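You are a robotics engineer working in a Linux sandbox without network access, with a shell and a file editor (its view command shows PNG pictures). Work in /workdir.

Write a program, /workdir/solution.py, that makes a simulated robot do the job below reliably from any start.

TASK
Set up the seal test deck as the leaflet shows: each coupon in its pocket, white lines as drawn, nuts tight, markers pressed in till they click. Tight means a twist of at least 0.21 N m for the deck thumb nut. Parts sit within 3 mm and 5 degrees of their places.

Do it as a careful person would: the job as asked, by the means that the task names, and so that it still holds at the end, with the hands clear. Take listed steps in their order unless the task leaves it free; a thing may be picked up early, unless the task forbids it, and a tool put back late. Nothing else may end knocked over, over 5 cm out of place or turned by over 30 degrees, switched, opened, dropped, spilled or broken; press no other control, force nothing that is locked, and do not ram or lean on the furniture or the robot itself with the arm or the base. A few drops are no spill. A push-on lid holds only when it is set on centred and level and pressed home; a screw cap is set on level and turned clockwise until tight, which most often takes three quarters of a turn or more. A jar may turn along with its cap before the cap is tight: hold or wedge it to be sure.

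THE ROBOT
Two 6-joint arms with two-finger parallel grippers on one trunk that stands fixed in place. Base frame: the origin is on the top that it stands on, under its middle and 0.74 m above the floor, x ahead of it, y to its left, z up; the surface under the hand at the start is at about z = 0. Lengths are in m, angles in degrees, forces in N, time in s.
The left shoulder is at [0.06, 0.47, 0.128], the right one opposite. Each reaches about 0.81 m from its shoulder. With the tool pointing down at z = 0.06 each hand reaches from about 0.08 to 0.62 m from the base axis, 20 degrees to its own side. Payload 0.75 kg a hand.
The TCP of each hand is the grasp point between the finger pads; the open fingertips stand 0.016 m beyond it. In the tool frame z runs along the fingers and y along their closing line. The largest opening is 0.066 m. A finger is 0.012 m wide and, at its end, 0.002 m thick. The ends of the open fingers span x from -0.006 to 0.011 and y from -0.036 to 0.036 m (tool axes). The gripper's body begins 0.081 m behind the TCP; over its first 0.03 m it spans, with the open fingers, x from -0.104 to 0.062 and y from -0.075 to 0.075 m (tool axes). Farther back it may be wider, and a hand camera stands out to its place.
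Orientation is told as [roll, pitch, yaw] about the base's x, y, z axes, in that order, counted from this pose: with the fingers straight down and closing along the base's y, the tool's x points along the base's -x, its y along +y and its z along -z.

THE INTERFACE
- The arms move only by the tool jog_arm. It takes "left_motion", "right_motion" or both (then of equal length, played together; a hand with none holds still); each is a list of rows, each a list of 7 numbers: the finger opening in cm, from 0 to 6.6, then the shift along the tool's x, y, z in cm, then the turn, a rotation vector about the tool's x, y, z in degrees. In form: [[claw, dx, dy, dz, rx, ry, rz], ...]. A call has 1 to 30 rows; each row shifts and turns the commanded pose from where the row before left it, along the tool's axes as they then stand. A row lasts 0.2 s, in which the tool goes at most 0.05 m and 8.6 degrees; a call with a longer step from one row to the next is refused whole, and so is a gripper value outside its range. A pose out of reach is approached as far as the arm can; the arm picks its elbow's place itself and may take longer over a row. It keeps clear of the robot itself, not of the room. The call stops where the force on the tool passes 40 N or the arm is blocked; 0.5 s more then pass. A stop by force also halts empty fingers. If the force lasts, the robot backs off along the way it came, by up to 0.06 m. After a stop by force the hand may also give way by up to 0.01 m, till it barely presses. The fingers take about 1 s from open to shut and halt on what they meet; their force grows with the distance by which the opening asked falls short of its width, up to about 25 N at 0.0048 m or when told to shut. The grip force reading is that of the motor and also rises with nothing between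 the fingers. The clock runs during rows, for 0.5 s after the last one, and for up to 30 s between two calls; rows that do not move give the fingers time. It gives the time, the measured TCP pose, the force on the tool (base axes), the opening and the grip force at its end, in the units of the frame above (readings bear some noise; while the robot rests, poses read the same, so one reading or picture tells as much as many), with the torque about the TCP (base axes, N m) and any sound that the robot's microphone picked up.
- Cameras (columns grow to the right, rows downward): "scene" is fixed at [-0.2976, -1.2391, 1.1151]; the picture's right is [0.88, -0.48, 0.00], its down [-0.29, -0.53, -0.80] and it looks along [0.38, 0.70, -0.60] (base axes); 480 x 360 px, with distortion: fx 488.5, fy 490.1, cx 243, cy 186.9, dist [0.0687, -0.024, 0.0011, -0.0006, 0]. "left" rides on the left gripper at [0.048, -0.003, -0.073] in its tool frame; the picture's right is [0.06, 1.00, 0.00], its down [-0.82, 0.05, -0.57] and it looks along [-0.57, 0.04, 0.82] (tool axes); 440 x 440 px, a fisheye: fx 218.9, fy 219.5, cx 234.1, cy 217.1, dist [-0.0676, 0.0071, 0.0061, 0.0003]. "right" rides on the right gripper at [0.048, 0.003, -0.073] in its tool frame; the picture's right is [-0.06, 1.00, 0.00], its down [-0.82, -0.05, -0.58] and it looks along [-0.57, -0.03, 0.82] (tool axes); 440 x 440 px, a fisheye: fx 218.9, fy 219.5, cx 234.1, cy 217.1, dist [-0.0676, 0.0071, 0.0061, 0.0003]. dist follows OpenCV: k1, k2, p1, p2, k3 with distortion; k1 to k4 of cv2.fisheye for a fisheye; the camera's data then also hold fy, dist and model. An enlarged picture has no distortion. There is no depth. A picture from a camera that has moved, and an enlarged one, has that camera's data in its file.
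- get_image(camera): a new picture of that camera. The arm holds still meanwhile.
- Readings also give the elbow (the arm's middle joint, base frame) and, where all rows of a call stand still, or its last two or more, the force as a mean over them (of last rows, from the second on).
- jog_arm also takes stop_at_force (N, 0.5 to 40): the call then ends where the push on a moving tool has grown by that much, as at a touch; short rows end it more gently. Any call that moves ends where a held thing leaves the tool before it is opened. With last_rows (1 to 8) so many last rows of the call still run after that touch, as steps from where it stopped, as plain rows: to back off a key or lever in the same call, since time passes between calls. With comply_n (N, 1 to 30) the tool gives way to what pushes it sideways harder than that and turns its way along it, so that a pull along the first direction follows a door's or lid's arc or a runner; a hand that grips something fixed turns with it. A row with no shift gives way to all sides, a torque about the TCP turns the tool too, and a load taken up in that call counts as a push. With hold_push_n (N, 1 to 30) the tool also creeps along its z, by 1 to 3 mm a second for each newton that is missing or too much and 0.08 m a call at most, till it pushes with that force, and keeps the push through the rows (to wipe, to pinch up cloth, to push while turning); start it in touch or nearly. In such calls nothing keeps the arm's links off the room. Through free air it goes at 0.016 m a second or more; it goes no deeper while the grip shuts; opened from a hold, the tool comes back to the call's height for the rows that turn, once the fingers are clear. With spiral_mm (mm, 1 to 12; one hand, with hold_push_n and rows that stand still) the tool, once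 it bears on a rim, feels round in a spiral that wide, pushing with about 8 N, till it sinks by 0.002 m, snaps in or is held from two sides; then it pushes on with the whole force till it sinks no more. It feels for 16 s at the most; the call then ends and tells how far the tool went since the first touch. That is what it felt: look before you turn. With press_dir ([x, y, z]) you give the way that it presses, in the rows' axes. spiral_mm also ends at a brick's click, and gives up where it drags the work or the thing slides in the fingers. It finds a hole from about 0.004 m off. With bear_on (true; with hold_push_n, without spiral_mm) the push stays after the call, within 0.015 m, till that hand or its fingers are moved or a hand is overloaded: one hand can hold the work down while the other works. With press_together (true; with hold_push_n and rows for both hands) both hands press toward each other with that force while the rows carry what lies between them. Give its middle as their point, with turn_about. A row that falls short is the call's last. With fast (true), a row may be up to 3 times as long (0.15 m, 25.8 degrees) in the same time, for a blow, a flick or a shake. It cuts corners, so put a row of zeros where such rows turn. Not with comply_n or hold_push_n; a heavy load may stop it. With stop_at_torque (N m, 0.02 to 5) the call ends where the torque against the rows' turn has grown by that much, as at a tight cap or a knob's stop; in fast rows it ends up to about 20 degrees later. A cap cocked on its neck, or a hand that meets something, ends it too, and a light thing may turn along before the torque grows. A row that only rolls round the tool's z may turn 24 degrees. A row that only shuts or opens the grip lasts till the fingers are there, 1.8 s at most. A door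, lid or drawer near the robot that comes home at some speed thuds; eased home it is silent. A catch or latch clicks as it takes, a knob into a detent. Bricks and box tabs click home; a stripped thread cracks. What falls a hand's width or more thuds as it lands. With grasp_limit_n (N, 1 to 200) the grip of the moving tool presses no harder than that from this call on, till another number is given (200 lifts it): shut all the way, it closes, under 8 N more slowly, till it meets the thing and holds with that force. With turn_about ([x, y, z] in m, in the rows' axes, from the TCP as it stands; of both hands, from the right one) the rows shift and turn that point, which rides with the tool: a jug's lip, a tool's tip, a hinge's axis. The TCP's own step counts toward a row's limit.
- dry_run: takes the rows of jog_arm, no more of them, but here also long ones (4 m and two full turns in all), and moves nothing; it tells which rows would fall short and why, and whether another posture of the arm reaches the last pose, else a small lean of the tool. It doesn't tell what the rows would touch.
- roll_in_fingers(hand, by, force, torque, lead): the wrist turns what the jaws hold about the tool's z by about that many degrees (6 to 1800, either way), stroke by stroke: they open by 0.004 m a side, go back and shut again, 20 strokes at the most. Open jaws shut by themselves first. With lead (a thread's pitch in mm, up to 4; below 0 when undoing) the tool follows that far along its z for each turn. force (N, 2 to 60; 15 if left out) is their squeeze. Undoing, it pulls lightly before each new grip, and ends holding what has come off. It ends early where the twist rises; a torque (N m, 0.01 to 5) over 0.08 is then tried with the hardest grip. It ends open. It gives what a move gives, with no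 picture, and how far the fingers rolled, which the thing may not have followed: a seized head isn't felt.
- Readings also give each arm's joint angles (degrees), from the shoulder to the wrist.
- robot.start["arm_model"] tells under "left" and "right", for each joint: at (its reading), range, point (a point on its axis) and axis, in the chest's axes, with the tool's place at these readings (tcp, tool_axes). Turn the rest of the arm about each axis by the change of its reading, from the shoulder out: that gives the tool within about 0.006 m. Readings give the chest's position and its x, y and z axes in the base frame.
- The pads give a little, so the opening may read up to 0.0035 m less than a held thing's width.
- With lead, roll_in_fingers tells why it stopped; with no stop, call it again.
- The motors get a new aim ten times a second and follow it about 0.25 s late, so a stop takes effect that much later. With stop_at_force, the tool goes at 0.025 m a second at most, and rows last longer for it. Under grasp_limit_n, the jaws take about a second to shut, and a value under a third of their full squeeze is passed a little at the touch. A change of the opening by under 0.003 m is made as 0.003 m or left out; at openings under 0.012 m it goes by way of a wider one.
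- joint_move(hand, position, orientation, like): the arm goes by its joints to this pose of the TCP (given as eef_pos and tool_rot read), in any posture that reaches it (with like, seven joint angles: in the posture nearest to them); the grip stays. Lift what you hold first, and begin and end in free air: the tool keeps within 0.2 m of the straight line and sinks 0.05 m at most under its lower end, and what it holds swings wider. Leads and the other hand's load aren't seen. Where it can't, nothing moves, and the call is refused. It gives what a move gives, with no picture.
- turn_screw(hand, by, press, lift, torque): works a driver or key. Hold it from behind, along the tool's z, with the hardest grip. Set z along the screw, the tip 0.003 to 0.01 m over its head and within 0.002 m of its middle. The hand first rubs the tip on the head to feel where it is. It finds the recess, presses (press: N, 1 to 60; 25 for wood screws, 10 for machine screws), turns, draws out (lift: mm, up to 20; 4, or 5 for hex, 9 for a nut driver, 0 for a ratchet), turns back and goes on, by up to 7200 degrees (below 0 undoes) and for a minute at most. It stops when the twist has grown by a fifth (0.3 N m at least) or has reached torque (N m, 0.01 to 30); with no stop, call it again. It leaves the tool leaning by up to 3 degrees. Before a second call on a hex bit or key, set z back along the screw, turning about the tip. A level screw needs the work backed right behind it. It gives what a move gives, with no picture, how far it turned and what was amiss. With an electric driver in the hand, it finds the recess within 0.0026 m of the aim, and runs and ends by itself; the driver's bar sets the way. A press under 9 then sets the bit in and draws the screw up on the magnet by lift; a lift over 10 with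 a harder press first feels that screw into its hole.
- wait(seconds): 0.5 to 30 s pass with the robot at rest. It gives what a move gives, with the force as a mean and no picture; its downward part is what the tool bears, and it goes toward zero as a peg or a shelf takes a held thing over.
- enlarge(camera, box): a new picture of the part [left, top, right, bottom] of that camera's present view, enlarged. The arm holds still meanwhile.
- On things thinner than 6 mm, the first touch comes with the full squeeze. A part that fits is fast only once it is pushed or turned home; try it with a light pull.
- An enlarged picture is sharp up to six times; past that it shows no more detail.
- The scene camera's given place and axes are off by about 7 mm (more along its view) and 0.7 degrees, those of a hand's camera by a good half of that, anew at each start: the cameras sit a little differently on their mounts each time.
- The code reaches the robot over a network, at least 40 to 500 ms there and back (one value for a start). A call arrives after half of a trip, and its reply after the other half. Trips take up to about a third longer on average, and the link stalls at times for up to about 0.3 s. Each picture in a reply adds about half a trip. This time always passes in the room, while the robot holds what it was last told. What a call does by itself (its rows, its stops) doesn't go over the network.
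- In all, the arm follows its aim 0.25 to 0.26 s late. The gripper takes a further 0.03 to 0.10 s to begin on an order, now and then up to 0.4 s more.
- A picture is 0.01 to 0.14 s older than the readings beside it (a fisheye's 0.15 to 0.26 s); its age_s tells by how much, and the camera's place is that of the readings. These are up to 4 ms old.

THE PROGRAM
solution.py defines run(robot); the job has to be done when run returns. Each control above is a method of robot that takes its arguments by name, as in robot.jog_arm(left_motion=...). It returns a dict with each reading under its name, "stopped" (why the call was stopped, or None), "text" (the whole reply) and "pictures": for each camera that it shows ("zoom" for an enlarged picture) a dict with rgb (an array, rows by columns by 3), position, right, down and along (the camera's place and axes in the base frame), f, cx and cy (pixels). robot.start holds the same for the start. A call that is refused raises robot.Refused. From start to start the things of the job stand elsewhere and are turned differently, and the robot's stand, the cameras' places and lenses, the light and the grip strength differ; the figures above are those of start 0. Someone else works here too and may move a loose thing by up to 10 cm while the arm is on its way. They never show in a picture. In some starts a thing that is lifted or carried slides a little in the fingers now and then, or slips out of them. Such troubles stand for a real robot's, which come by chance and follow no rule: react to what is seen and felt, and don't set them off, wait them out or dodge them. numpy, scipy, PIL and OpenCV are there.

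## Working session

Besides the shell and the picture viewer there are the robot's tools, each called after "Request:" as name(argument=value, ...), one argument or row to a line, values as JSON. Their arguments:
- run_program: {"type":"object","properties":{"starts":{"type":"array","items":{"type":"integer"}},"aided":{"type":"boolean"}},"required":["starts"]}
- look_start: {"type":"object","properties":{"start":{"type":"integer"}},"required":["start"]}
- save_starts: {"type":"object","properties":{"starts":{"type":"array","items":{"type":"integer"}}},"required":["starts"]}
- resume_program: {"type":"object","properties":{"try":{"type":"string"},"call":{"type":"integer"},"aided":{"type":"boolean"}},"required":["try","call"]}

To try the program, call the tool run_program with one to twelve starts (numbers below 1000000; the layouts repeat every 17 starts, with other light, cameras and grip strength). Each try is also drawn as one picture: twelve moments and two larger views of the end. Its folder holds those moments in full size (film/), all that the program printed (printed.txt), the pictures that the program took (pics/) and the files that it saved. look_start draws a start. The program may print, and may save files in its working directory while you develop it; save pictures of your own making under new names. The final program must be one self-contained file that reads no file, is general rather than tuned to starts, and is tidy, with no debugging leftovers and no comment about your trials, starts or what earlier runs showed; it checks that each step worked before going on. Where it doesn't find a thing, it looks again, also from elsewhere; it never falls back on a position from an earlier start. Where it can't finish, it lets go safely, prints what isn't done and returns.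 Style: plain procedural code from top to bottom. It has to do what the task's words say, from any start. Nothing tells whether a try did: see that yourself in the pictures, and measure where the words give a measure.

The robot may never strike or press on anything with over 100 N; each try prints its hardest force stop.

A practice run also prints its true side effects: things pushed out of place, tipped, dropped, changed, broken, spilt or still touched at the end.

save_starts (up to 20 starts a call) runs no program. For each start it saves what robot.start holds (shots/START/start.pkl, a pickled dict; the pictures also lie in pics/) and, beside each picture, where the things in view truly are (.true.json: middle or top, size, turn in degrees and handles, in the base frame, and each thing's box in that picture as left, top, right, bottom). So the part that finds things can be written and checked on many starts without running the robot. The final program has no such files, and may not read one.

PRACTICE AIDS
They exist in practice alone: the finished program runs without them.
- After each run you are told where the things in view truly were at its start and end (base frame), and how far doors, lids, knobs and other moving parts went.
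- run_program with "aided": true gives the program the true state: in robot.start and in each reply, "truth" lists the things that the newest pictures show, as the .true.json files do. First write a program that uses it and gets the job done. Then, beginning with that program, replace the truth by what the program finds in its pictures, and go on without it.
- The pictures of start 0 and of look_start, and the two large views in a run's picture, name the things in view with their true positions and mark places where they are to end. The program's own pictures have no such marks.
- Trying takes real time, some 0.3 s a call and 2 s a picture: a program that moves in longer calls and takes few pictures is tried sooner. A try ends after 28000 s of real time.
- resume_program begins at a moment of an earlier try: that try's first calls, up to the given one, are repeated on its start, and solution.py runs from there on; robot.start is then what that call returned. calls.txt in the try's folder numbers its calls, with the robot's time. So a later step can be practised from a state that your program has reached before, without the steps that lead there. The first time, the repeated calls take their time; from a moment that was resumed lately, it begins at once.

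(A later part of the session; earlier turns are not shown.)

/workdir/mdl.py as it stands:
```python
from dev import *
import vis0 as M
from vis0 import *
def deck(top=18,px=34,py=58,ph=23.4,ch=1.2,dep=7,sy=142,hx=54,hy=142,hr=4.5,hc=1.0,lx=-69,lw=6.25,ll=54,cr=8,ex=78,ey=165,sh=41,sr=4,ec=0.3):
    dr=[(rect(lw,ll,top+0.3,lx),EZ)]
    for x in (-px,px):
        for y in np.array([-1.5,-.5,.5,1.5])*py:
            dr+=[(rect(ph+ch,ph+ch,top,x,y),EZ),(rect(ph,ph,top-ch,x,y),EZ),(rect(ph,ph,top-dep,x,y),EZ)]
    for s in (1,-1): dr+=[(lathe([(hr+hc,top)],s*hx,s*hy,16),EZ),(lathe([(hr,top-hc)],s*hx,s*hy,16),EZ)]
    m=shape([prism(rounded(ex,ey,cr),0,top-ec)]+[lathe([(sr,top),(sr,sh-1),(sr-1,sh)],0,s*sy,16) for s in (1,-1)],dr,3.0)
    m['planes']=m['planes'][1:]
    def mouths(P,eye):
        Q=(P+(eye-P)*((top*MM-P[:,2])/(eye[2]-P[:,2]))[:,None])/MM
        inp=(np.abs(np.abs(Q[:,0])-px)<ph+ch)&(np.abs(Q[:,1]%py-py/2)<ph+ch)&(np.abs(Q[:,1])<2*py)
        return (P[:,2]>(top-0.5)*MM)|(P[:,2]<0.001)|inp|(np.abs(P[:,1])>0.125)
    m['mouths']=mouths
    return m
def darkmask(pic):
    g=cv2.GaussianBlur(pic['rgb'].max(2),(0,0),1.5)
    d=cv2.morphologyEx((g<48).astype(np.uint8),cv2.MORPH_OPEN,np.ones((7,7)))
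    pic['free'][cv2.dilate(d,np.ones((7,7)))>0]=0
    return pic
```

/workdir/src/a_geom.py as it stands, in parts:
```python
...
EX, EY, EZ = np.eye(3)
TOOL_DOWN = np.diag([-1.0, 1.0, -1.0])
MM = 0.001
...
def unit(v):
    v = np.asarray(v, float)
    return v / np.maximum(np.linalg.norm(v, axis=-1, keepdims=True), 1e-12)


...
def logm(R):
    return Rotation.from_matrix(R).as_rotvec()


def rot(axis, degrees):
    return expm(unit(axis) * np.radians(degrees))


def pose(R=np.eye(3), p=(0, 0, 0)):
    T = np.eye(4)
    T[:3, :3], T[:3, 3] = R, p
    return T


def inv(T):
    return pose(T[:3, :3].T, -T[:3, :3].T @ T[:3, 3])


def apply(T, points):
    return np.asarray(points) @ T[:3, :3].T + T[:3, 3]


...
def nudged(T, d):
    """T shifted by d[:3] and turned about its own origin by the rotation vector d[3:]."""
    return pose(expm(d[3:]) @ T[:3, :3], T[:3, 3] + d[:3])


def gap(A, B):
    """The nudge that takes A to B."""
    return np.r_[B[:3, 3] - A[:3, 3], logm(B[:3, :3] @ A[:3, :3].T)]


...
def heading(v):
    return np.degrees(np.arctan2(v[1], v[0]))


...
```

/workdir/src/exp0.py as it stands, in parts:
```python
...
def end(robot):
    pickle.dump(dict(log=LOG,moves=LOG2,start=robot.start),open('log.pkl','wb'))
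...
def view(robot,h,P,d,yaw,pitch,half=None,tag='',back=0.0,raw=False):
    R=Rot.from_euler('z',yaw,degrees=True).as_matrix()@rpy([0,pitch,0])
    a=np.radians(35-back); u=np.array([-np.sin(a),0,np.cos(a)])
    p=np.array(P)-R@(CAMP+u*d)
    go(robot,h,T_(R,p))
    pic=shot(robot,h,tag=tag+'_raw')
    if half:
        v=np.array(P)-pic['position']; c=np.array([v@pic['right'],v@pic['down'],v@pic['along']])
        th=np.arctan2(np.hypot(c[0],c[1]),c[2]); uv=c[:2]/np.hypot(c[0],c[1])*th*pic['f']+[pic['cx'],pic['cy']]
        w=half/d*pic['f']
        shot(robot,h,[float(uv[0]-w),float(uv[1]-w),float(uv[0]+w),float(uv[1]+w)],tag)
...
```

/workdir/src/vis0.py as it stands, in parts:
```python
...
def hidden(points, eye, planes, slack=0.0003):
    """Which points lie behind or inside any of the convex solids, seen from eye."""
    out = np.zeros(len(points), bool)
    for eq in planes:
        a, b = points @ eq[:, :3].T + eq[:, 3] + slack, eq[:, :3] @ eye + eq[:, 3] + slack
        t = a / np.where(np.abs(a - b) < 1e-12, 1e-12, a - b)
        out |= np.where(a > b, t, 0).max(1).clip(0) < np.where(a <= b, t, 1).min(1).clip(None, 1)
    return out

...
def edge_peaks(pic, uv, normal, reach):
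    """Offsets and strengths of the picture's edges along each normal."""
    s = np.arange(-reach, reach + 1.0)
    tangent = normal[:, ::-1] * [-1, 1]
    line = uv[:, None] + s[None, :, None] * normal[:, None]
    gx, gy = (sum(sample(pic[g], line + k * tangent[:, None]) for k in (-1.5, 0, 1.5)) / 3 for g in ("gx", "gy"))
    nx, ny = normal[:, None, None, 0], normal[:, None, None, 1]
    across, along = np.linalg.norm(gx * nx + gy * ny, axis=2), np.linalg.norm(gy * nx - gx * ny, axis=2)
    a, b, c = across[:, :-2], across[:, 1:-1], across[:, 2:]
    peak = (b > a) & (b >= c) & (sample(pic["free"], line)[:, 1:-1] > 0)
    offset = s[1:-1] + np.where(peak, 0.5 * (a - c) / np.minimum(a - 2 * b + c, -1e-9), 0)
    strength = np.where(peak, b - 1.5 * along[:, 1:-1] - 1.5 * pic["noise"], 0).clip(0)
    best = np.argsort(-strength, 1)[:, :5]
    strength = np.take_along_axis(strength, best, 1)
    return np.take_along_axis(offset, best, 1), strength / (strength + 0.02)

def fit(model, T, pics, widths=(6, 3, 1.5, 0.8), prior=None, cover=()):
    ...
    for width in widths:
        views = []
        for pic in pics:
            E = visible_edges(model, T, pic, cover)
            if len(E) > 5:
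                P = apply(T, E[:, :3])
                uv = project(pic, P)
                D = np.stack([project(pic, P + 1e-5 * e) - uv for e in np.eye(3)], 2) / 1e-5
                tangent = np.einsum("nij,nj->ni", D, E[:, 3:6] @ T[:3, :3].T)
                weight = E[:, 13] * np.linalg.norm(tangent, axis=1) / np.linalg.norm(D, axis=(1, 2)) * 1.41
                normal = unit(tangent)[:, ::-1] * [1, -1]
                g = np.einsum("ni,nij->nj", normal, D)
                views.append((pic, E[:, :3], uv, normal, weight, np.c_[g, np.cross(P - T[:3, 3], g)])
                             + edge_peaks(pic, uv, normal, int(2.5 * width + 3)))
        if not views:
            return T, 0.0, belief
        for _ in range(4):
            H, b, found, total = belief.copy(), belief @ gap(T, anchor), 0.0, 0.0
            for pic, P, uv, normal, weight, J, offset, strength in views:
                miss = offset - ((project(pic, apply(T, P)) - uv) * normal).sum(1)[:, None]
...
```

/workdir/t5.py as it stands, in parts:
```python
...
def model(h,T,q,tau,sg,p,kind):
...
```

View /workdir/v/a.png

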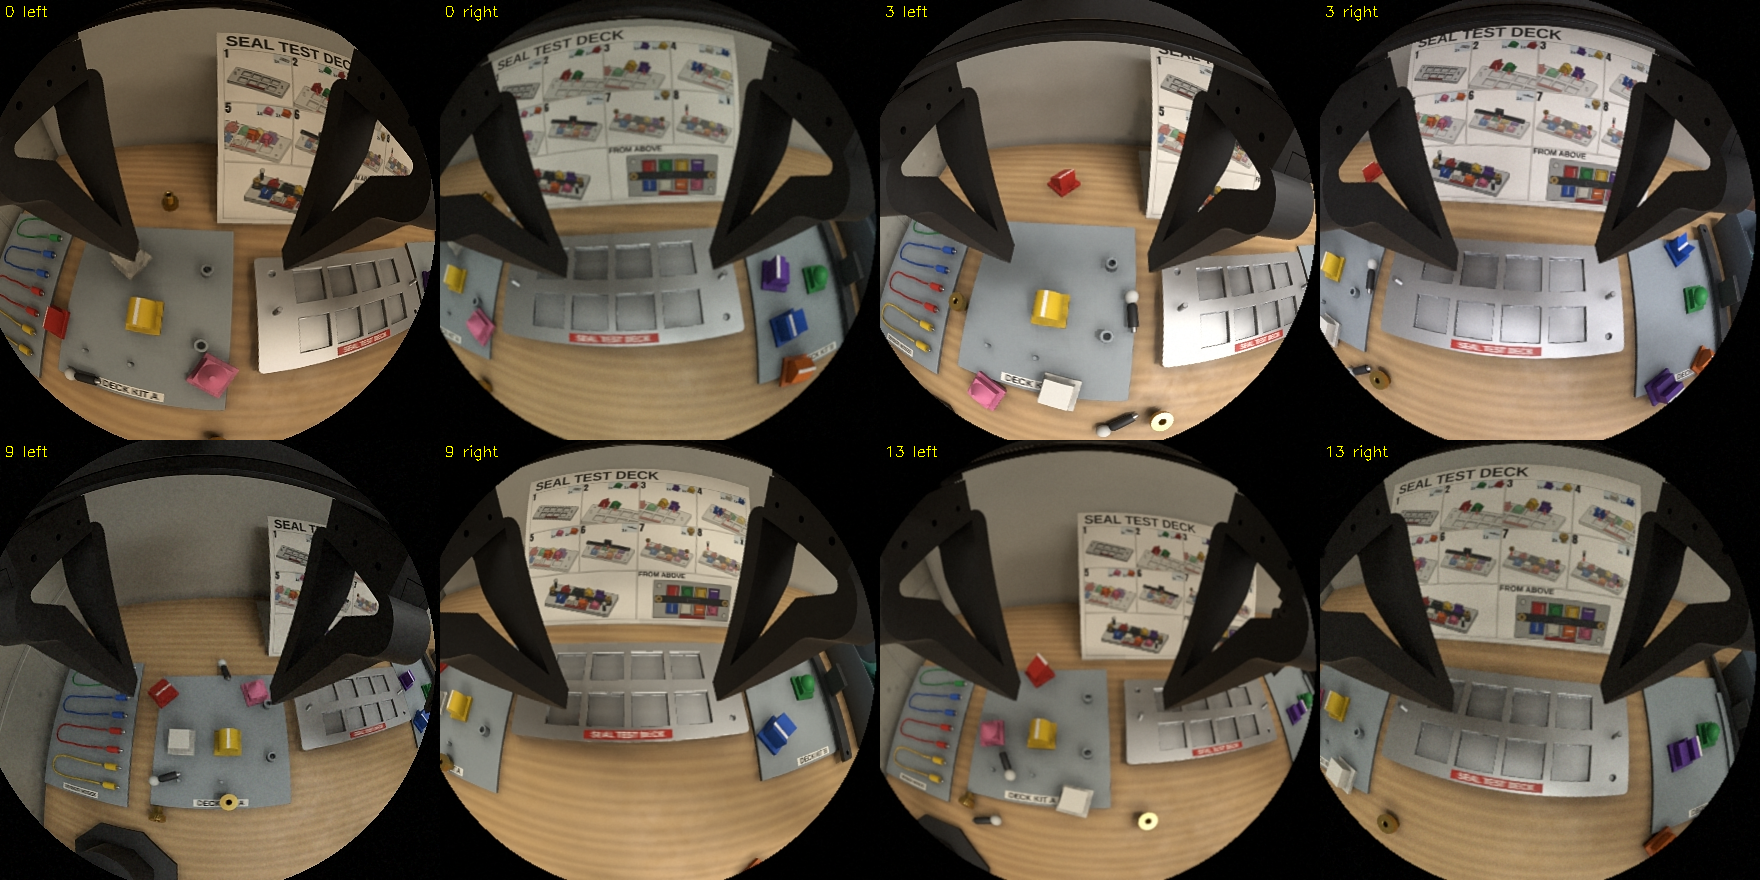

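View /workdir/v/b.png

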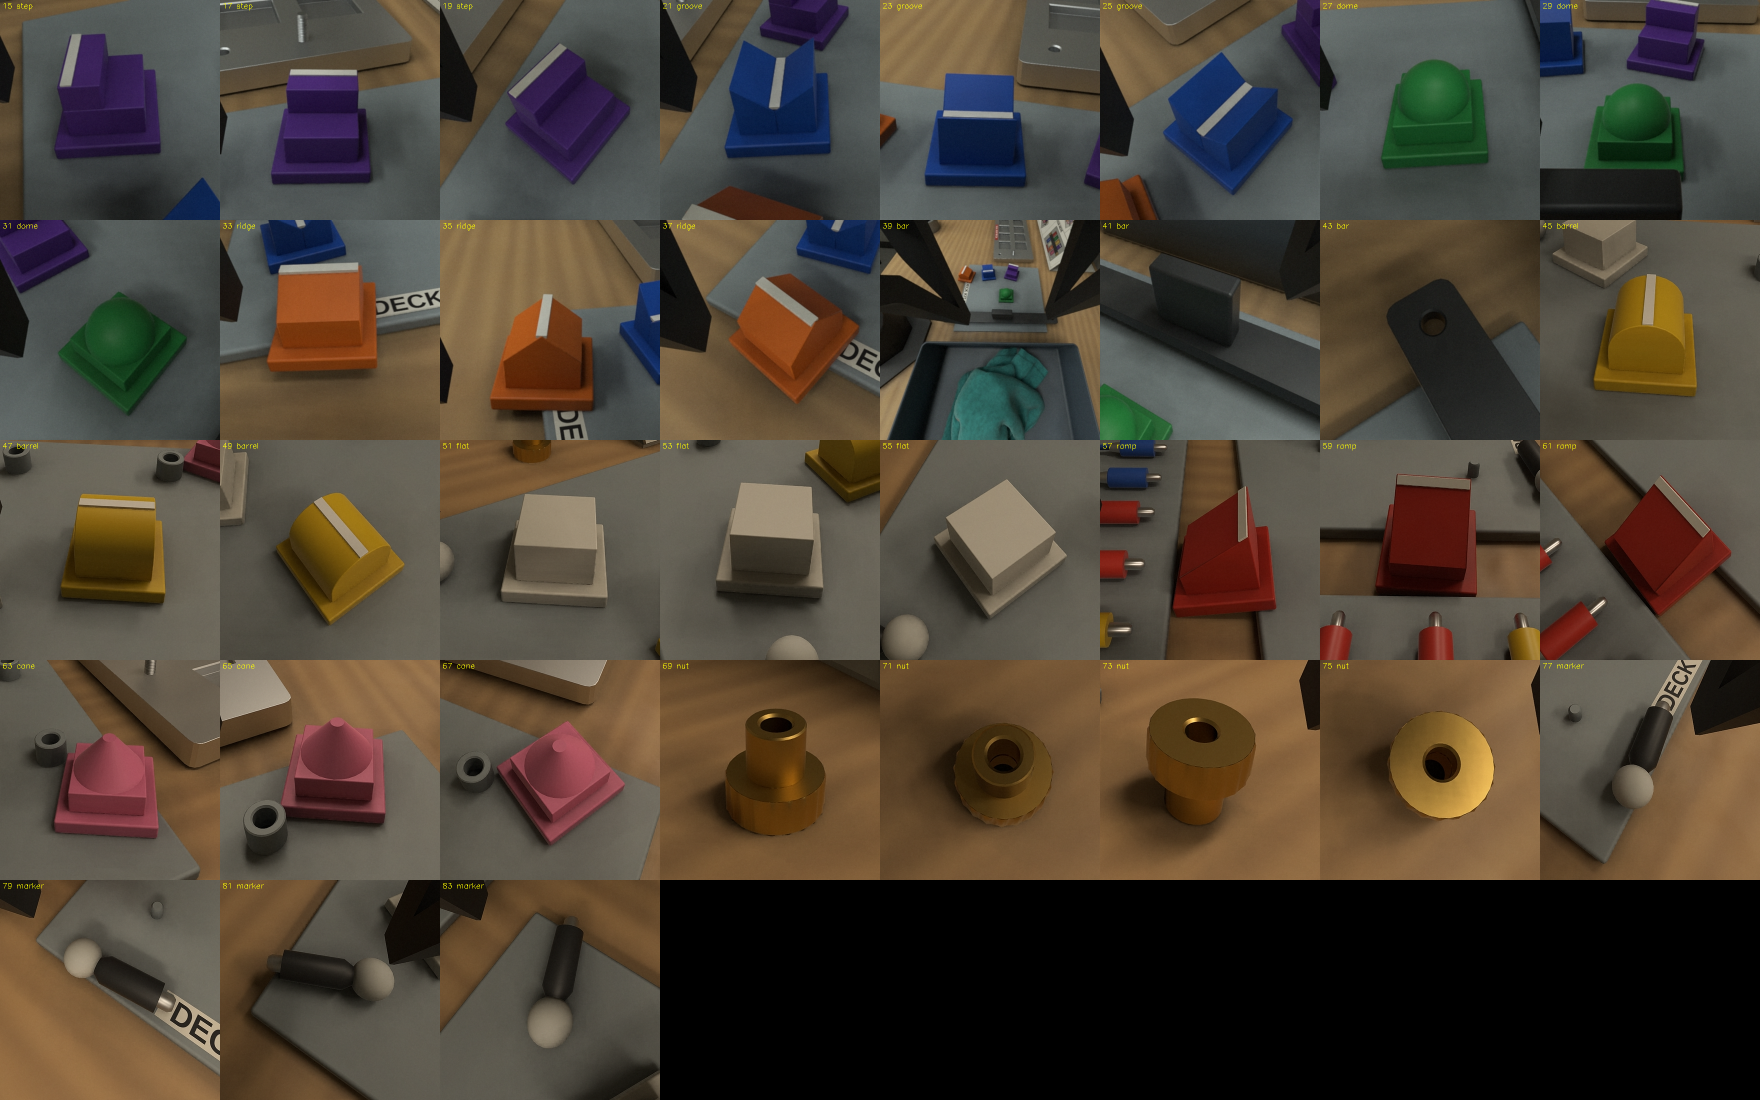

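```bash
cd /workdir && python3 t11.py | head -44; grep -i -h -A3 "dry\|short\|reach" runs/00[2345]*/printed.txt | cut -c1-700 | head -30; python3 t5.py | grep -v ogmw | head -30
```

```text
runs/006_start0 left 34
   J 0 22 d 0.16 bias -0.09 g 0.000 dl 0.000 res 0.13 tau 0.0 mean lag+ 0.07 lag- -0.25
   J 1 24 d 0.53 bias 0.72 g -0.198 dl 0.027 res 0.19 tau 6.0 mean lag+ 0.13 lag- -0.93
   J 2 25 d 0.11 bias 5.71 g -1.824 dl 0.095 res 0.38 tau 3.1 mean lag+ 0.47 lag- -0.26
   J 3 22 d 0.19 bias -0.00 g 0.000 dl 0.000 res 0.20 tau 0.0 mean lag+ 0.19 lag- -0.20
   J 4 23 d 0.08 bias -0.16 g 0.000 dl 0.000 res 0.33 tau 0.0 mean lag+ -0.08 lag- -0.24
   J 5 31 d 0.42 bias 0.03 g 0.000 dl 0.000 res 0.16 tau -0.0 mean lag+ 0.45 lag- -0.39
short runs/006_start0 right
runs/006_start0 right 9
   J 0 9 d 0.21 bias -0.05 g 0.000 dl 0.000 res 0.23 tau 0.0 mean lag+ 0.16 lag- -0.26
   J 1 9 d 2.18 bias -1.12 g 0.173 dl -0.252 res 0.33 tau 6.5 mean lag+ 0.55 lag- -0.56
   J 2 9 d -3.90 bias 2.12 g -0.733 dl 1.460 res 0.31 tau 3.0 mean lag+ 0.40 lag- -0.68
   J 3 7 d 0.30 bias 0.25 g 0.000 dl 0.000 res 0.09 tau 0.1 mean lag+ 0.56 lag- -0.05
   J 4 8 d 0.30 bias -0.04 g 0.000 dl 0.000 res 0.27 tau -0.0 mean lag+ 0.26 lag- -0.33
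   J 5 9 d 0.37 bias 0.01 g 0.000 dl 0.000 res 0.22 tau -0.0 mean lag+ 0.38 lag- -0.35
runs/006_start8 left 25
   J 0 23 d 0.04 bias -0.07 g 0.000 dl 0.000 res 0.19 tau 0.0 mean lag+ -0.02 lag- -0.11
   J 1 24 d 0.85 bias 0.91 g -0.215 dl -0.014 res 0.23 tau 6.1 mean lag+ 0.22 lag- -0.97
   J 2 25 d -4.95 bias 10.32 g -3.285 dl 1.761 res 0.40 tau 3.1 mean lag+ 0.63 lag- -0.22
   J 3 22 d 0.21 bias -0.08 g 0.000 dl 0.000 res 0.20 tau 0.0 mean lag+ 0.12 lag- -0.29
   J 4 22 d 0.09 bias -0.19 g 0.000 dl 0.000 res 0.27 tau 0.0 mean lag+ -0.09 lag- -0.28
   J 5 24 d 0.39 bias -0.15 g 0.000 dl 0.000 res 0.22 tau 0.0 mean lag+ 0.24 lag- -0.54
runs/006_start8 right 25
   J 0 22 d 0.15 bias 0.07 g 0.000 dl 0.000 res 0.25 tau 0.0 mean lag+ 0.22 lag- -0.08
   J 1 24 d 0.40 bias 0.88 g -0.139 dl 0.062 res 0.19 tau 5.9 mean lag+ 0.78 lag- -0.54
   J 2 24 d -0.19 bias 2.07 g -0.787 dl 0.210 res 0.33 tau 3.1 mean lag+ 0.11 lag- -0.82
   J 3 21 d 0.24 bias -0.11 g 0.000 dl 0.000 res 0.28 tau 0.0 mean lag+ 0.13 lag- -0.35
   J 4 23 d 0.18 bias 0.18 g 0.000 dl 0.000 res 0.30 tau 0.0 mean lag+ 0.36 lag- -0.00
   J 5 24 d 0.44 bias 0.06 g 0.000 dl 0.000 res 0.34 tau -0.0 mean lag+ 0.49 lag- -0.38
runs/006_start10 left 25
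   J 0 22 d 0.20 bias 0.00 g 0.000 dl 0.000 res 0.16 tau 0.0 mean lag+ 0.20 lag- -0.19
   J 1 23 d 0.40 bias 0.54 g -0.195 dl 0.074 res 0.26 tau 5.0 mean lag+ 0.26 lag- -0.84
   J 2 24 d -0.60 bias 6.19 g -2.052 dl 0.450 res 0.46 tau 3.0 mean lag+ 0.73 lag- -0.67
   J 3 21 d 0.26 bias -0.22 g 0.000 dl 0.000 res 0.12 tau 0.0 mean lag+ 0.04 lag- -0.48
   J 4 23 d 0.31 bias -0.11 g 0.000 dl 0.000 res 0.35 tau -0.0 mean lag+ 0.20 lag- -0.42
   J 5 24 d 0.40 bias -0.02 g 0.000 dl 0.000 res 0.25 tau -0.0 mean lag+ 0.38 lag- -0.42
short runs/006_start10 right
runs/006_start10 right 6
   J 0 5 d 0.14 bias -0.01 g 0.000 dl 0.000 res 0.11 tau 0.0 mean lag+ 0.13 lag- -0.15
   J 1 6 d 0.77 bias 0.73 g -0.277 dl -0.017 res 0.32 tau 6.7 mean lag+ -0.46 lag- -1.87
   J 2 5 d 12.03 bias -11.92 g 3.892 dl -3.569 res 0.01 tau 3.1 mean lag+ 1.09 lag- -0.28
   J 3 4 d 0.24 bias 1.05 g 0.000 dl 0.000 res 0.03 tau -0.1 mean lag+ 1.29 lag- 0.81
   J 4 5 d 0.38 bias -0.36 g 0.000 dl 0.000 res 0.25 tau 0.1 mean lag+ 0.02 lag- -0.74
   J 5 5 d 0.48 bias -0.17 g 0.000 dl 0.000 res 0.09 tau 0.0 mean lag+ 0.31 lag- -0.65
right hand would fall short: row 1 (row 1: the arm is stretched; short by 0.161 m and 0.0 degrees; no clear posture reaches the last pose from here)
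0 left 22 om rms [0.82 0.82 0.55 0.26 0.25 0.11]
0 left 22 ogm rms [0.8  0.84 0.57 0.23 0.24 0.1 ]
     o [-0.47  0.05  0.08  1.13 -0.82 -0.68] g [ 0.    0.01  0.09  0.69 -0.35  0.25] m [-3.3  1.9  3.7 -0.3  0.4 -0.7]
     b [-0.02 -0.01 -0.03 -0.04 -0.02 -0.01] w [ 2.9  0.4  0.3 -0.2 -0.   0.1]
0 right 22 om rms [1.21 1.28 1.17 0.35 0.22 0.17]
0 right 22 ogm rms [0.99 1.03 0.78 0.37 0.25 0.17]
     o [-0.72 -1.18  1.54  2.49 -1.5  -1.36] g [-0.    0.1  -0.12  1.7   0.37 -0.26] m [-6.  -2.6  1.6  0.1 -0.1 -1.4]
     b [ 0.03 -0.03 -0.08 -0.08 -0.05 -0.1 ] w [-1.4 -3.4 -0.3  0.  -0.1 -0. ]
8 left 22 om rms [2.32 1.34 3.3  0.52 1.04 0.22]
8 left 22 ogm rms [2.31 1.31 2.99 0.61 1.01 0.21]
     o [ 3.02  1.24 -2.95 -5.78  3.15  0.87] g [ 0.   -0.12  0.6   0.04  0.28  0.48] m [-7.5  1.4  6.9  0.2  0.2  0.9]
     b [ 0.02  0.01 -0.02 -0.02 -0.05 -0.01] w [10.8  3.3 -8.8 -0.6  1.   0.1]
8 right 22 om rms [0.47 0.83 1.15 0.24 0.3  0.12]
8 right 22 ogm rms [0.47 0.81 1.11 0.22 0.29 0.14]
     o [ 1.55  1.44  1.13 -4.35 -0.6   0.43] g [-0.   -0.05 -0.43 -0.49 -0.6  -0.15] m [ 0.2 -2.5  4.5 -0.2  0.4  0.4]
     b [-0.02 -0.01 -0.01 -0.11  0.05 -0.06] w [ 1.3  3.   3.2  0.1 -1.2  0.6]
10 left 22 om rms [1.17 1.41 0.99 0.31 0.41 0.22]
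10 left 22 ogm rms [1.07 1.27 0.95 0.31 0.4  0.17]
     o [ 0.04 -0.51  0.56 -1.12 -0.88  1.02] g [ 0.    0.07 -0.03  1.02 -0.52  0.31] m [-2.9 -4.1  4.1 -0.1 -0.1  1. ]
     b [ 0.02  0.   -0.07 -0.05 -0.05  0.05] w [-1.8 -1.  -1.4 -0.7 -0.   0.5]
10 right 22 om rms [0.61 1.33 1.   0.16 0.28 0.13]
10 right 22 ogm rms [0.59 1.21 0.68 0.17 0.25 0.1 ]
     o [ 0.68 -1.75  1.07 -0.12 -2.5   1.09] g [-0.    0.11  0.12  0.98 -0.08  0.12] m [-2.4 -0.2  4.3  0.  -0.2  1.1]
     b [ 0.01 -0.01 -0.01 -0.03  0.   -0.01] w [-3.8 -3.1  3.3  0.5  0.6 -0.3]
```

```bash
cd /workdir && mkdir -p old && mv t[0-9]*.py cal.pkl mdl.py old/ && cp src/*.py old/ && rm src/exp0.py src/run1.py src/kin0.py src/vis0.py && cat > src/b_shapes.py <<'E'
from a_geom import *
# ---------------------------------------------------------------- shapes (mm)

def prism(outline, z0, z1):
    return np.array([(x, y, z) for x, y in outline for z in (z0, z1)], float)


def rect(hx, hy, z, x=0, y=0):
    return [(x - hx, y - hy, z), (x + hx, y - hy, z), (x + hx, y + hy, z), (x - hx, y + hy, z)]


def box(hx, hy, z0, z1, x=0, y=0):
    return np.array(rect(hx, hy, z0, x, y) + rect(hx, hy, z1, x, y), float)


def extrude(profile, half):
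    return np.array([(x, y, z) for x, z in profile for y in (-half, half)], float)


def lathe(profile, x=0, y=0, n=28):
    a = np.arange(n) * 2 * np.pi / n
    return np.vstack([np.c_[x + r * np.cos(a), y + r * np.sin(a), np.full(n, z)] for r, z in profile])


def arc(r, z, first, last, n=9):
    return [(r * np.cos(a), z + r * np.sin(a)) for a in np.radians(np.linspace(first, last, n))]


def rounded(hx, hy, r):
    return [(sx * (hx - r) + x, sy * (hy - r) + y)
            for k, (sx, sy) in enumerate([(1, 1), (-1, 1), (-1, -1), (1, -1)]) for x, y in arc(r, 0, 90 * k, 90 * k + 90, 5)]


def strokes(a, b, n1, n2, sharp, spacing):
    """Samples of one edge: place, direction, the normals of its two faces, whether it is a crease, weight."""
    length = np.linalg.norm(b - a)
    n = max(1, int(round(length / spacing)))
    places = a + (np.arange(n)[:, None] + 0.5) / n * (b - a)
    return np.c_[places * MM, np.tile(np.r_[unit(b - a), n1, n2, sharp, length / n / spacing], (n, 1))]


def shape(solids, drawings=(), spacing=2.0, **more):
    """A model made of convex solids (lists of corners) and of closed lines drawn on them (corners, normal)."""
    edges, planes = [], []
    for corners in solids:
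        hull = ConvexHull(corners)
        planes.append(np.unique(np.round(hull.equations, 6), axis=0) * [1, 1, 1, MM])
        for i, j in zip(*np.nonzero(hull.neighbors > np.arange(len(hull.neighbors))[:, None])):
            n1, n2 = hull.equations[i, :3], hull.equations[hull.neighbors[i, j], :3]
            if n1 @ n2 < 0.99999:
                edges.append(strokes(*corners[np.delete(hull.simplices[i], j)], n1, n2, n1 @ n2 < 0.88, spacing))
    for corners, normal in drawings:
        corners = np.array(corners, float)
        edges += [strokes(a, b, normal, normal, True, spacing) for a, b in zip(corners, np.roll(corners, 1, 0))]
    return dict(edges=np.vstack(edges), planes=planes, solids=[s * MM for s in solids], **more)


def white_line(x0, z0, x1, z1):
    return [([(x0, -17, z0), (x1, -17, z1), (x1, 17, z1), (x0, 17, z0)], unit([z0 - z1, 0, x1 - x0]))]


def coupon(colour, turns, body, line=()):
    return shape([box(23, 23, 0.3, 7.3)] + body, line, kind="coupon", colour=colour, turns=turns)


def upright(profile):
    return extrude([(-17, 7.3), (17, 7.3)] + profile, 17)


def ring(r, z, normal, x=0, y=0):
    return lathe([(r, z)], x, y, 16), normal


MODELS = dict(
    ramp=coupon("red", 1, [upright([(17, 39.6), (-17, 19.75)])], white_line(12.5, 37.4, 16.5, 39.7)),
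    dome=coupon("green", 4, [box(17, 17, 7.3, 19.3), lathe(arc(17, 19, 4, 89))]),
    barrel=coupon("yellow", 2, [upright(arc(17, 20, 0, 180, 15))], white_line(-2.25, 37.3, 2.25, 37.3)),
    step=coupon("purple", 1, [box(17, 17, 7.3, 23.6), box(8.5, 17, 23.6, 38, 8.5)], white_line(11.5, 38.3, 16.25, 38.3)),
    flat=coupon("white", 4, [box(17, 17, 7.3, 30)]),
    groove=coupon("blue", 2, [extrude([(0, 7.3), (x, 7.3), (x, 36), (0, 22)], 17) for x in (17, -17)],
                  white_line(-2.2, 24.3, 2.2, 24.3)),
    ridge=coupon("orange", 2, [upright([(17, 24), (0, 38), (-17, 24)])], white_line(-2.2, 38.4, 2.2, 38.4)),
    cone=coupon("pink", 4, [box(17, 17, 7.3, 19.5), lathe([(17, 19.5), (3, 38)])]),
    nut=shape([lathe([(8.1, 0), (8.1, 16)]), lathe([(14.1, 16), (14.1, 27)])],
              [ring(4.3, 26.2, EZ), ring(5.2, 27, EZ), ring(4.3, 0.8, -EZ), ring(5.2, 0, -EZ)], 1.5,
              kind="nut", colour="brass", turns=0),
    marker=shape([lathe([(3, 0), (4, 1.5), (4, 7)], n=20), lathe([(7, 7), (7, 35), (3.3, 42)]), lathe(arc(9.5, 48.5, -89, 89, 15))],
                 (), 1.5, kind="marker", colour="black", turns=0),
    bar=shape([prism(rounded(157, 15, 6), 0, 12), box(24, 6, 12, 54)], [ring(5, 12, EZ, x) for x in (142, -142)], 3.0,
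              kind="bar", colour="black", turns=2))

DECK_TOP, POCKET_FLOOR = 18, 10
POCKETS = [(x, y) for x in (34, -34) for y in (87, 29, -29, -87)]
STUDS = [(0, 142), (0, -142)]
MARKER_HOLES = [(54, 142), (-54, -142)]
LABEL_X = -69
DECK = shape([prism(rounded(78, 165, 6.5), 0, 17.7)] + [lathe([(4, 18), (4, 40), (3, 41)], x, y, 16) for x, y in STUDS],
             [(rect(6, 55, 18.3, LABEL_X), EZ)]
             + [(rect(h, h, z, x, y), EZ) for x, y in POCKETS for h, z in ((24.6, DECK_TOP), (23.4, 16.8), (23.4, POCKET_FLOOR))]
             + [ring(r, z, EZ, x, y) for x, y in MARKER_HOLES for r, z in ((5.5, DECK_TOP), (4.5, 17))], 3.0, kind="deck")

# A finger in the tool frame, section by section: z, least and greatest x, inner and outer face from half the opening.
FINGER = np.array([[16, -1.5, 8.4, 0, 1.4], [-35.15, -19.4, 18.9, 4.84, 23.1], [-46, -30, 30, 5, 32], [-68, -22, 22, 0, 34]])
E
cat > src/c_vision.py <<'E'
from b_shapes import *
# ---------------------------------------------------------------- pictures

def camera_pose(p):
    return pose(Rotation.from_matrix(np.c_[p["right"], p["down"], p["along"]]).as_matrix(), p["position"])


def prepared(p):
    """A picture with its lens, its gradients and the mask of its usable pixels."""
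    pic = dict(rgb=p["rgb"], f=np.array([p["f"], p.get("fy", p["f"])]), c=np.array([p["cx"], p["cy"]]),
               k=p["dist"] if p.get("model") == "fisheye" else None, T=camera_pose(p))
    pic["id"] = p.get("id")  #DEV
    img = cv2.GaussianBlur(np.log(pic["rgb"].astype(np.float32) + 20), (0, 0), 0.8)
    pic["gx"], pic["gy"] = (cv2.Sobel(img, cv2.CV_32F, a, 1 - a, scale=1 / 8) for a in (1, 0))
    pic["free"] = np.full(img.shape[:2], pic["k"] is None, np.uint8)
    if pic["k"] is not None:
        cv2.circle(pic["free"], tuple(int(x) for x in pic["c"]), 218, 1, -1)
    pic["noise"] = float(np.percentile(np.linalg.norm(pic["gx"], axis=2)[pic["free"] > 0], 35))
    return pic


def project(pic, points):
    X = apply(inv(pic["T"]), points)
    if pic["k"] is None:
        return X[..., :2] / np.maximum(X[..., 2:], 1e-3) * pic["f"] + pic["c"]
    r = np.maximum(np.linalg.norm(X[..., :2], axis=-1, keepdims=True), 1e-9)
    t = np.minimum(np.arctan2(r, X[..., 2:]), 1.5)
    return X[..., :2] / r * t * np.polyval(np.r_[pic["k"][::-1], 1], t * t) * pic["f"] + pic["c"]


def rays(pic, uv):
    m = (np.asarray(uv, float) - pic["c"]) / pic["f"]
    if pic["k"] is not None:
        r = np.maximum(np.linalg.norm(m, axis=-1, keepdims=True), 1e-9)
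        t = np.linspace(0, 1.5, 400)
        m = m / r * np.tan(np.interp(r, t * np.polyval(np.r_[pic["k"][::-1], 1], t * t), t))
    return unit(np.concatenate([m, np.ones_like(m[..., :1])], -1)) @ pic["T"][:3, :3].T


def on_plane(pic, uv, z):
    d = rays(pic, uv)
    return pic["T"][:3, 3] + d * (z - pic["T"][2, 3]) / np.minimum(d[..., 2:], -1e-3)


def sample(img, uv):
    grid = uv.reshape(len(uv), -1, 2).astype(np.float32)
    return cv2.remap(img, grid[..., 0], grid[..., 1], cv2.INTER_LINEAR).reshape(uv.shape[:-1] + img.shape[2:])


def silhouette(pic, solids, T, grow=0):
    """Mask of the pixels that convex solids cover."""
    mask = np.zeros(pic["free"].shape, np.uint8)
    for corners in solids:
        outline = cv2.convexHull(np.round(project(pic, apply(T, corners)).clip(-5000, 5000) * 8).astype(np.int32))
        cv2.fillConvexPoly(mask, outline, 1, shift=3)
    return cv2.dilate(mask, np.ones((2 * grow + 1, 2 * grow + 1))) if grow else mask


def finger_section(z, opening, side):
    x0, x1, inner, outer = (np.interp(-z, -FINGER[:, 0], FINGER[:, k]) for k in range(1, 5))
    return [(x, side * (opening / 2 + y * MM) / MM, z) for x in np.linspace(x0, x1, 5) for y in (inner, outer)]


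def mask_hand(pic, tool, opening):
    """Takes the fingers and their rail out of a picture's usable pixels."""
    levels = np.linspace(16, -68, 13)
    solids = [np.array(finger_section(a, opening, side) + finger_section(b, opening, side)) * MM
              for side in (1, -1) for a, b in zip(levels, levels[1:])]
    solids += [box(21, 8, -80, -64, 0, y) * MM for y in range(-72, 73, 16)]
    ahead = [s for s in solids if apply(inv(pic["T"]) @ tool, s)[:, 2].min() > 0.004]
    pic["free"][silhouette(pic, ahead, tool, 2 + int(pic["f"][0] / 160)) > 0] = 0


def hidden(points, eye, planes, slack):
    """Which points lie behind or inside any of the convex solids, seen from eye."""
    out = np.zeros(len(points), bool)
    for eq in planes:
        a, b = points @ eq[:, :3].T + eq[:, 3] + slack, eq[:, :3] @ eye + eq[:, 3] + slack
        t = a / np.where(np.abs(a - b) < 1e-12, 1e-12, a - b)
        out |= np.where(a > b, t, 0).max(1).clip(0) < np.where(a <= b, t, 1).min(1).clip(None, 1)
    return out


def hidden_in_deck(points, eye):
    """Which points of the deck its top hides: those low in a pocket that aren't seen through the mouth."""
    x, y, _ = (points + (eye - points) * ((DECK_TOP * MM - points[:, 2:]) / (eye[2] - points[:, 2:]))).T / MM
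    through = np.any([(np.abs(x - px) < 24.6) & (np.abs(y - py) < 24.6) for px, py in POCKETS], 0)
    return (np.abs(points[:, 2] - POCKET_FLOOR * MM) < 0.005) & ~through


def visible_edges(model, T, pic, cover=()):
    """The model's edge samples that show in a picture; cover lists (model, pose) of things that may hide them."""
    E = model["edges"]
    eye = apply(inv(T), pic["T"][:3, 3])
    front = [((eye - E[:, :3]) * E[:, k:k + 3]).sum(1) > 0 for k in (6, 9)]
    E = E[np.where(E[:, 12] > 0, front[0] | front[1], front[0] != front[1])]
    if len(E):
        uv = project(pic, apply(T, E[:, :3]))
        E = E[(sample(pic["free"], uv) > 0) & (np.minimum(uv, pic["free"].shape[::-1] - uv).min(1) > 4)]
    if model is DECK:
        E = E[~hidden_in_deck(E[:, :3], eye) & ~hidden(E[:, :3], eye, model["planes"][1:], 0.0003)]
    else:
        E = E[~hidden(E[:, :3], eye, model["planes"], 0.0003)]
    for other, place in cover:
        E = E[~hidden(apply(inv(place) @ T, E[:, :3]), apply(inv(place), pic["T"][:3, 3]), other["planes"], -0.001)]
    return E


def edge_peaks(pic, uv, normal, reach):
    """Offsets and strengths of the picture's edges along each normal."""
    steps = np.arange(-reach, reach + 1.0)
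    tangent = normal[:, ::-1] * [-1, 1]
    line = uv[:, None] + steps[None, :, None] * normal[:, None]
    gx, gy = (sum(sample(pic[g], line + k * tangent[:, None]) for k in (-1.5, 0, 1.5)) / 3 for g in ("gx", "gy"))
    nx, ny = normal[:, None, None, 0], normal[:, None, None, 1]
    across, along = np.linalg.norm(gx * nx + gy * ny, axis=2), np.linalg.norm(gy * nx - gx * ny, axis=2)
    a, b, c = across[:, :-2], across[:, 1:-1], across[:, 2:]
    peak = (b > a) & (b >= c) & (sample(pic["free"], line)[:, 1:-1] > 0)
    offset = steps[1:-1] + np.where(peak, 0.5 * (a - c) / np.minimum(a - 2 * b + c, -1e-9), 0)
    strength = np.where(peak, b - 1.5 * along[:, 1:-1] - 1.5 * pic["noise"], 0).clip(0)
    best = np.argsort(-strength, 1)[:, :5]
    strength = np.take_along_axis(strength, best, 1)
    return np.take_along_axis(offset, best, 1), strength / (strength + 0.02)


def belief(mm, degrees):
    """Information matrix of a pose that is known to so many mm and degrees (one number, or one for each axis)."""
    return np.diag(np.r_[np.ones(3) * mm * MM, np.radians(np.ones(3) * degrees)] ** -2.0)


def fit(model, T, pics, widths, prior, cover=(), anchor=None):
    """Fits a model's edges to pictures, looking so many pixels wide in turn. Gives pose, score and information."""
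    anchor = T if anchor is None else anchor
    score, H = 0.0, prior
    for width in widths:
        views = []
        for pic in pics:
            E = visible_edges(model, T, pic, cover)
            if len(E) > 5:
                P = apply(T, E[:, :3])
                uv = project(pic, P)
                D = np.stack([project(pic, P + 1e-5 * e) - uv for e in np.eye(3)], 2) / 1e-5
                tangent = np.einsum("nij,nj->ni", D, E[:, 3:6] @ T[:3, :3].T)
                weight = E[:, 13] * np.linalg.norm(tangent, axis=1) / np.linalg.norm(D, axis=(1, 2)) * 1.41
                normal = unit(tangent)[:, ::-1] * [1, -1]
                g = np.einsum("ni,nij->nj", normal, D)
                views.append((pic, E[:, :3], uv, normal, weight, np.c_[g, np.cross(P - T[:3, 3], g)],
                              *edge_peaks(pic, uv, normal, int(2.5 * width + 3))))
        if not views:
            return T, 0.0, prior
        for _ in range(4):
            H, b, found, total = prior.copy(), prior @ gap(T, anchor), 0.0, 0.0
            for pic, P, uv, normal, weight, J, offset, strength in views:
                miss = offset - ((project(pic, apply(T, P)) - uv) * normal).sum(1)[:, None]
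                like = strength * np.exp(-0.5 * (miss / width) ** 2)
                share = like ** 2 / ((like ** 2).sum(1, keepdims=True) + 0.03) * weight[:, None] / (4 * width ** 2)
                H += J.T @ (J * share.sum(1)[:, None])
                b += J.T @ (share * miss).sum(1)
                found, total = found + like.max(1) @ weight, total + weight.sum()
            T, score = nudged(T, np.linalg.solve(H, b)), found / (total + 5)
    return T, score, H
E
cat > src/d_arm.py <<'E'
from c_vision import *
# ---------------------------------------------------------------- the arms

UPPER_ARM, FOREARM, HAND_LENGTH, CROOK = 0.30594, 0.3, 0.1997, 11.31
FLANGE = np.array([[0.0, 0, 1], [0, 1, 0], [-1, 0, 0]])
JOINT_LOW, JOINT_HIGH = np.array([-170, -98, 26, -160, 12, -168]), np.array([170, 67, 160, 160, 122, 168])
JOINT_SLACK = np.array([0.18, 0.5, 0.45, 0.22, 0.22, 0.38])
OPEN = 0.066


def skeleton(arm, q):
    """Elbow, wrist and tool pose at the six joint angles q."""
    R = rot(EZ, q[0]) @ rot(EY, q[1] + CROOK)
    elbow = arm["shoulder"] + R[:, 2] * UPPER_ARM
    R = R @ rot(EY, q[2] - CROOK - 90)
    wrist = elbow + R[:, 0] * FOREARM
    R = R @ rot(EX, q[3]) @ rot(EY, q[4]) @ rot(EX, q[5])
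    return elbow, wrist, pose(R @ FLANGE, wrist + R[:, 0] * HAND_LENGTH)


def fk(arm, q):
    return skeleton(arm, q)[2]


def ik(arm, T):
    """Joint angles for a tool pose; the arm is stretched toward a pose that lies beyond its reach."""
    w = T[:3, 3] - T[:3, 2] * HAND_LENGTH - arm["shoulder"]
    c = np.clip((w @ w - UPPER_ARM ** 2 - FOREARM ** 2) / (2 * UPPER_ARM * FOREARM), -1, 1)
    bend = np.arccos(c)
    lean = np.arctan2(np.hypot(w[0], w[1]), w[2]) - np.arctan2(FOREARM * np.sin(bend), UPPER_ARM + FOREARM * c)
    W = (rot(EZ, heading(w)) @ rot(EY, np.degrees(lean + bend) - 90)).T @ T[:3, :3] @ FLANGE.T
    return np.r_[heading(w), np.degrees(lean) - CROOK, np.degrees(bend) + CROOK,
                 np.degrees([np.arctan2(W[1, 0], -W[2, 0]), np.arccos(np.clip(W[0, 0], -1, 1)), np.arctan2(W[0, 1], W[0, 2])])]


def joint_room(arm, T):
    """Degrees between the joints and their nearest limit at a true tool pose; negative out of reach."""
    q = ik(arm, T) - arm["offsets"]
    return min((q - JOINT_LOW).min(), (JOINT_HIGH - q).min())


def tool(arm):
    """Where the tool truly is."""
    return fk(arm, arm["q"] + arm["offsets"])


def read_pose(reply, hand):
    R = Rotation.from_euler("xyz", reply[hand + "_tool_rot"], degrees=True).as_matrix()
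    return pose(R @ TOOL_DOWN, reply[hand + "_eef_pos"])


def take_readings(arm, reply):
    arm["q"] = ik(arm, read_pose(reply, arm["hand"]))
    arm["width"] = reply[arm["hand"] + "_gripper_width"]
    arm["force"] = np.array(reply[arm["hand"] + "_wrist_force"])
    return reply


def new_arm(robot, hand):
    side = 1 if hand == "left" else -1
    mount = inv(read_pose(robot.start, hand)) @ camera_pose(robot.start["pictures"][hand])
    arm = dict(robot=robot, hand=hand, side=side, shoulder=np.array([0.06, 0.47 * side, 0.128]), given_mount=mount,
               mount=mount, offsets=np.zeros(6), slack=np.zeros(6), opening=OPEN, held=None)
    take_readings(arm, robot.start)
    return arm


def jog(arm, rows, **options):
    rows = [[float(x) for x in row] for row in rows]
    return take_readings(arm, arm["robot"].jog_arm(**{arm["hand"] + "_motion": rows}, **options))


def still(arm, count):
    return [[100 * arm["opening"]] + [0] * 6] * count


def step_row(arm, A, B):
    step = inv(A) @ B
    return np.r_[100 * arm["opening"], 100 * step[:3, 3], np.degrees(logm(step[:3, :3]))]


def paced(arm, way, speed):
    """Joint angles row by row along a way of joint angles, at so many m a row, eased in and out."""
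    way = np.vstack([np.linspace(a, b, 2 + int(np.abs(b - a).max() / 4))[:-1] for a, b in zip(way, way[1:])] + [way[-1]])
    poses = [fk(arm, q) for q in way]
    steps = np.array([gap(A, B) for A, B in zip(poses, poses[1:])])
    effort = np.cumsum(np.max([np.linalg.norm(steps[:, :3], axis=1) / speed, np.linalg.norm(steps[:, 3:], axis=1) / 0.12,
                               np.abs(np.diff(way, axis=0)).max(1) / 9], 0) + 1e-9)
    count = int(effort[-1] + min(3, 1 + 4 * effort[-1]))
    pace = np.minimum(np.minimum(np.arange(1, count + 1) / 2, np.arange(count, 0, -1) / 3), 1)
    marks = np.cumsum(pace) / pace.sum() * effort[-1]
    return np.array([np.interp(marks, np.r_[0, effort], column) for column in way.T]).T


def follow(arm, way, speed=0.035, **options):
    """Moves through true joint angles, leading each joint by its friction. Tells whether it got to the end."""
    first, lead = arm["q"], arm["slack"]
    q, aim, rows = first, fk(arm, first + lead), []
    for goal in paced(arm, [first] + [q - arm["offsets"] for q in way], speed):
        lead = np.clip(lead + 20 * (goal - q), -JOINT_SLACK, JOINT_SLACK)
        rows.append(step_row(arm, aim, fk(arm, goal + lead)))
        q, aim = goal, fk(arm, goal + lead)
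    rows += still(arm, 1)
    for k in range(0, len(rows), 30):
        reply = jog(arm, rows[k:k + 30], **options)
        if reply["stopped"] or "out of reach" in reply["text"]:
            log("  stop", arm["hand"], reply["stopped"], remarks(reply))  #DEV
            arm["slack"] = np.zeros(6)
            return False
    arm["slack"] = np.where(np.abs(q - first) > 3, lead, np.clip(q + lead - arm["q"], -JOINT_SLACK, JOINT_SLACK))
    return True


def straight(arm, A, B):
    d = gap(A, B)
    return [ik(arm, nudged(A, d * s)) for s in np.linspace(0, 1, 2 + int(np.linalg.norm(d[:3]) / 0.01))[1:]]


def glide(arm, T, speed=0.02, **options):
    return follow(arm, straight(arm, tool(arm), T), speed, **options)


def settle(arm, T, mm=0.4, tries=5):
    """Corrects until the readings put the tool within so many mm of T."""
    for _ in range(tries):
        miss = gap(tool(arm), T)
        log("   settle", np.round(miss[:3] / MM, 1), np.round(np.degrees(miss[3:]), 2), level=2)  #DEV
        if np.linalg.norm(miss[:3]) < mm * MM and np.degrees(np.linalg.norm(miss[3:])) < mm:
            return True
        if not glide(arm, T, 0.01):
            return False
    return np.linalg.norm(gap(tool(arm), T)[:3]) < 3 * mm * MM


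def set_fingers(arm, opening):
    arm["opening"] = float(np.clip(opening, 0, OPEN))
    return jog(arm, still(arm, 3))


def look(arm):
    """A picture of the hand's camera, with its true pose and the fingers masked."""
    pic = prepared(arm["robot"].get_image(camera=arm["hand"])["pictures"][arm["hand"]])
    pic["q"] = arm["q"] = ik(arm, pic["T"] @ inv(arm["given_mount"]))
    pic["T"] = tool(arm) @ arm["mount"]
    mask_hand(pic, tool(arm), arm["width"])
    tag(pic, arm)  #DEV
    return pic


def enlarge(arm, wide, points, margin=0.008):
    """An enlarged picture of the points, which the wide picture was just taken of; None if they are out of view."""
    uv = project(wide, points)
    middle = (uv.min(0) + uv.max(0)) / 2
    half = max(37, np.ptp(uv, axis=0).max() / 2 + margin * wide["f"][0] / np.linalg.norm(points.mean(0) - wide["T"][:3, 3]))
    if np.linalg.norm(middle - wide["c"]) > 200 or half > 150:
        return None
    middle = np.clip(middle, half, 440 - half)
    reply = arm["robot"].enlarge(camera=arm["hand"], box=[float(x) for x in np.r_[middle - half, middle + half]])
    pic = prepared(reply["pictures"]["zoom"])
    pic["q"], pic["T"] = wide["q"], wide["T"] @ inv(fk(arm, wide["q"]) @ arm["given_mount"]) @ pic["T"]
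    mask_hand(pic, tool(arm), arm["width"])
    tag(pic, arm)  #DEV
    return pic
E
ls runs/006_start0/pics | head -8; head -20 runs/006_start0/calls.txt | cut -c1-200; cat runs/006_start0/pics/$(ls runs/006_start0/pics | grep json | sed -n 8p)
```

```text
000_left.json
000_left.png
000_right.json
000_right.png
000_scene.json
000_scene.png
007_left.json
007_left.png
1 2.0 s jog_arm
2 5.2 s jog_arm
3 7.9 s jog_arm
4 10.4 s jog_arm
5 10.6 s get_image
6 10.9 s enlarge
7 12.6 s jog_arm
8 12.8 s get_image
9 14.9 s jog_arm
10 15.1 s get_image
11 15.4 s enlarge
12 17.6 s jog_arm
13 17.8 s get_image
14 19.7 s jog_arm
15 19.9 s get_image
16 20.2 s enlarge
17 21.9 s jog_arm
18 22.1 s get_image
19 23.9 s jog_arm
20 24.1 s get_image
{"position": [0.2689, -0.004, 0.1445], "right": [-0.6342, 0.7732, -0.007], "down": [0.4803, 0.401, 0.78], "along": [0.6059, 0.4913, -0.6257], "f": 368.1, "cx": 217.2, "cy": 350.3, "age_s": 0.199}
```

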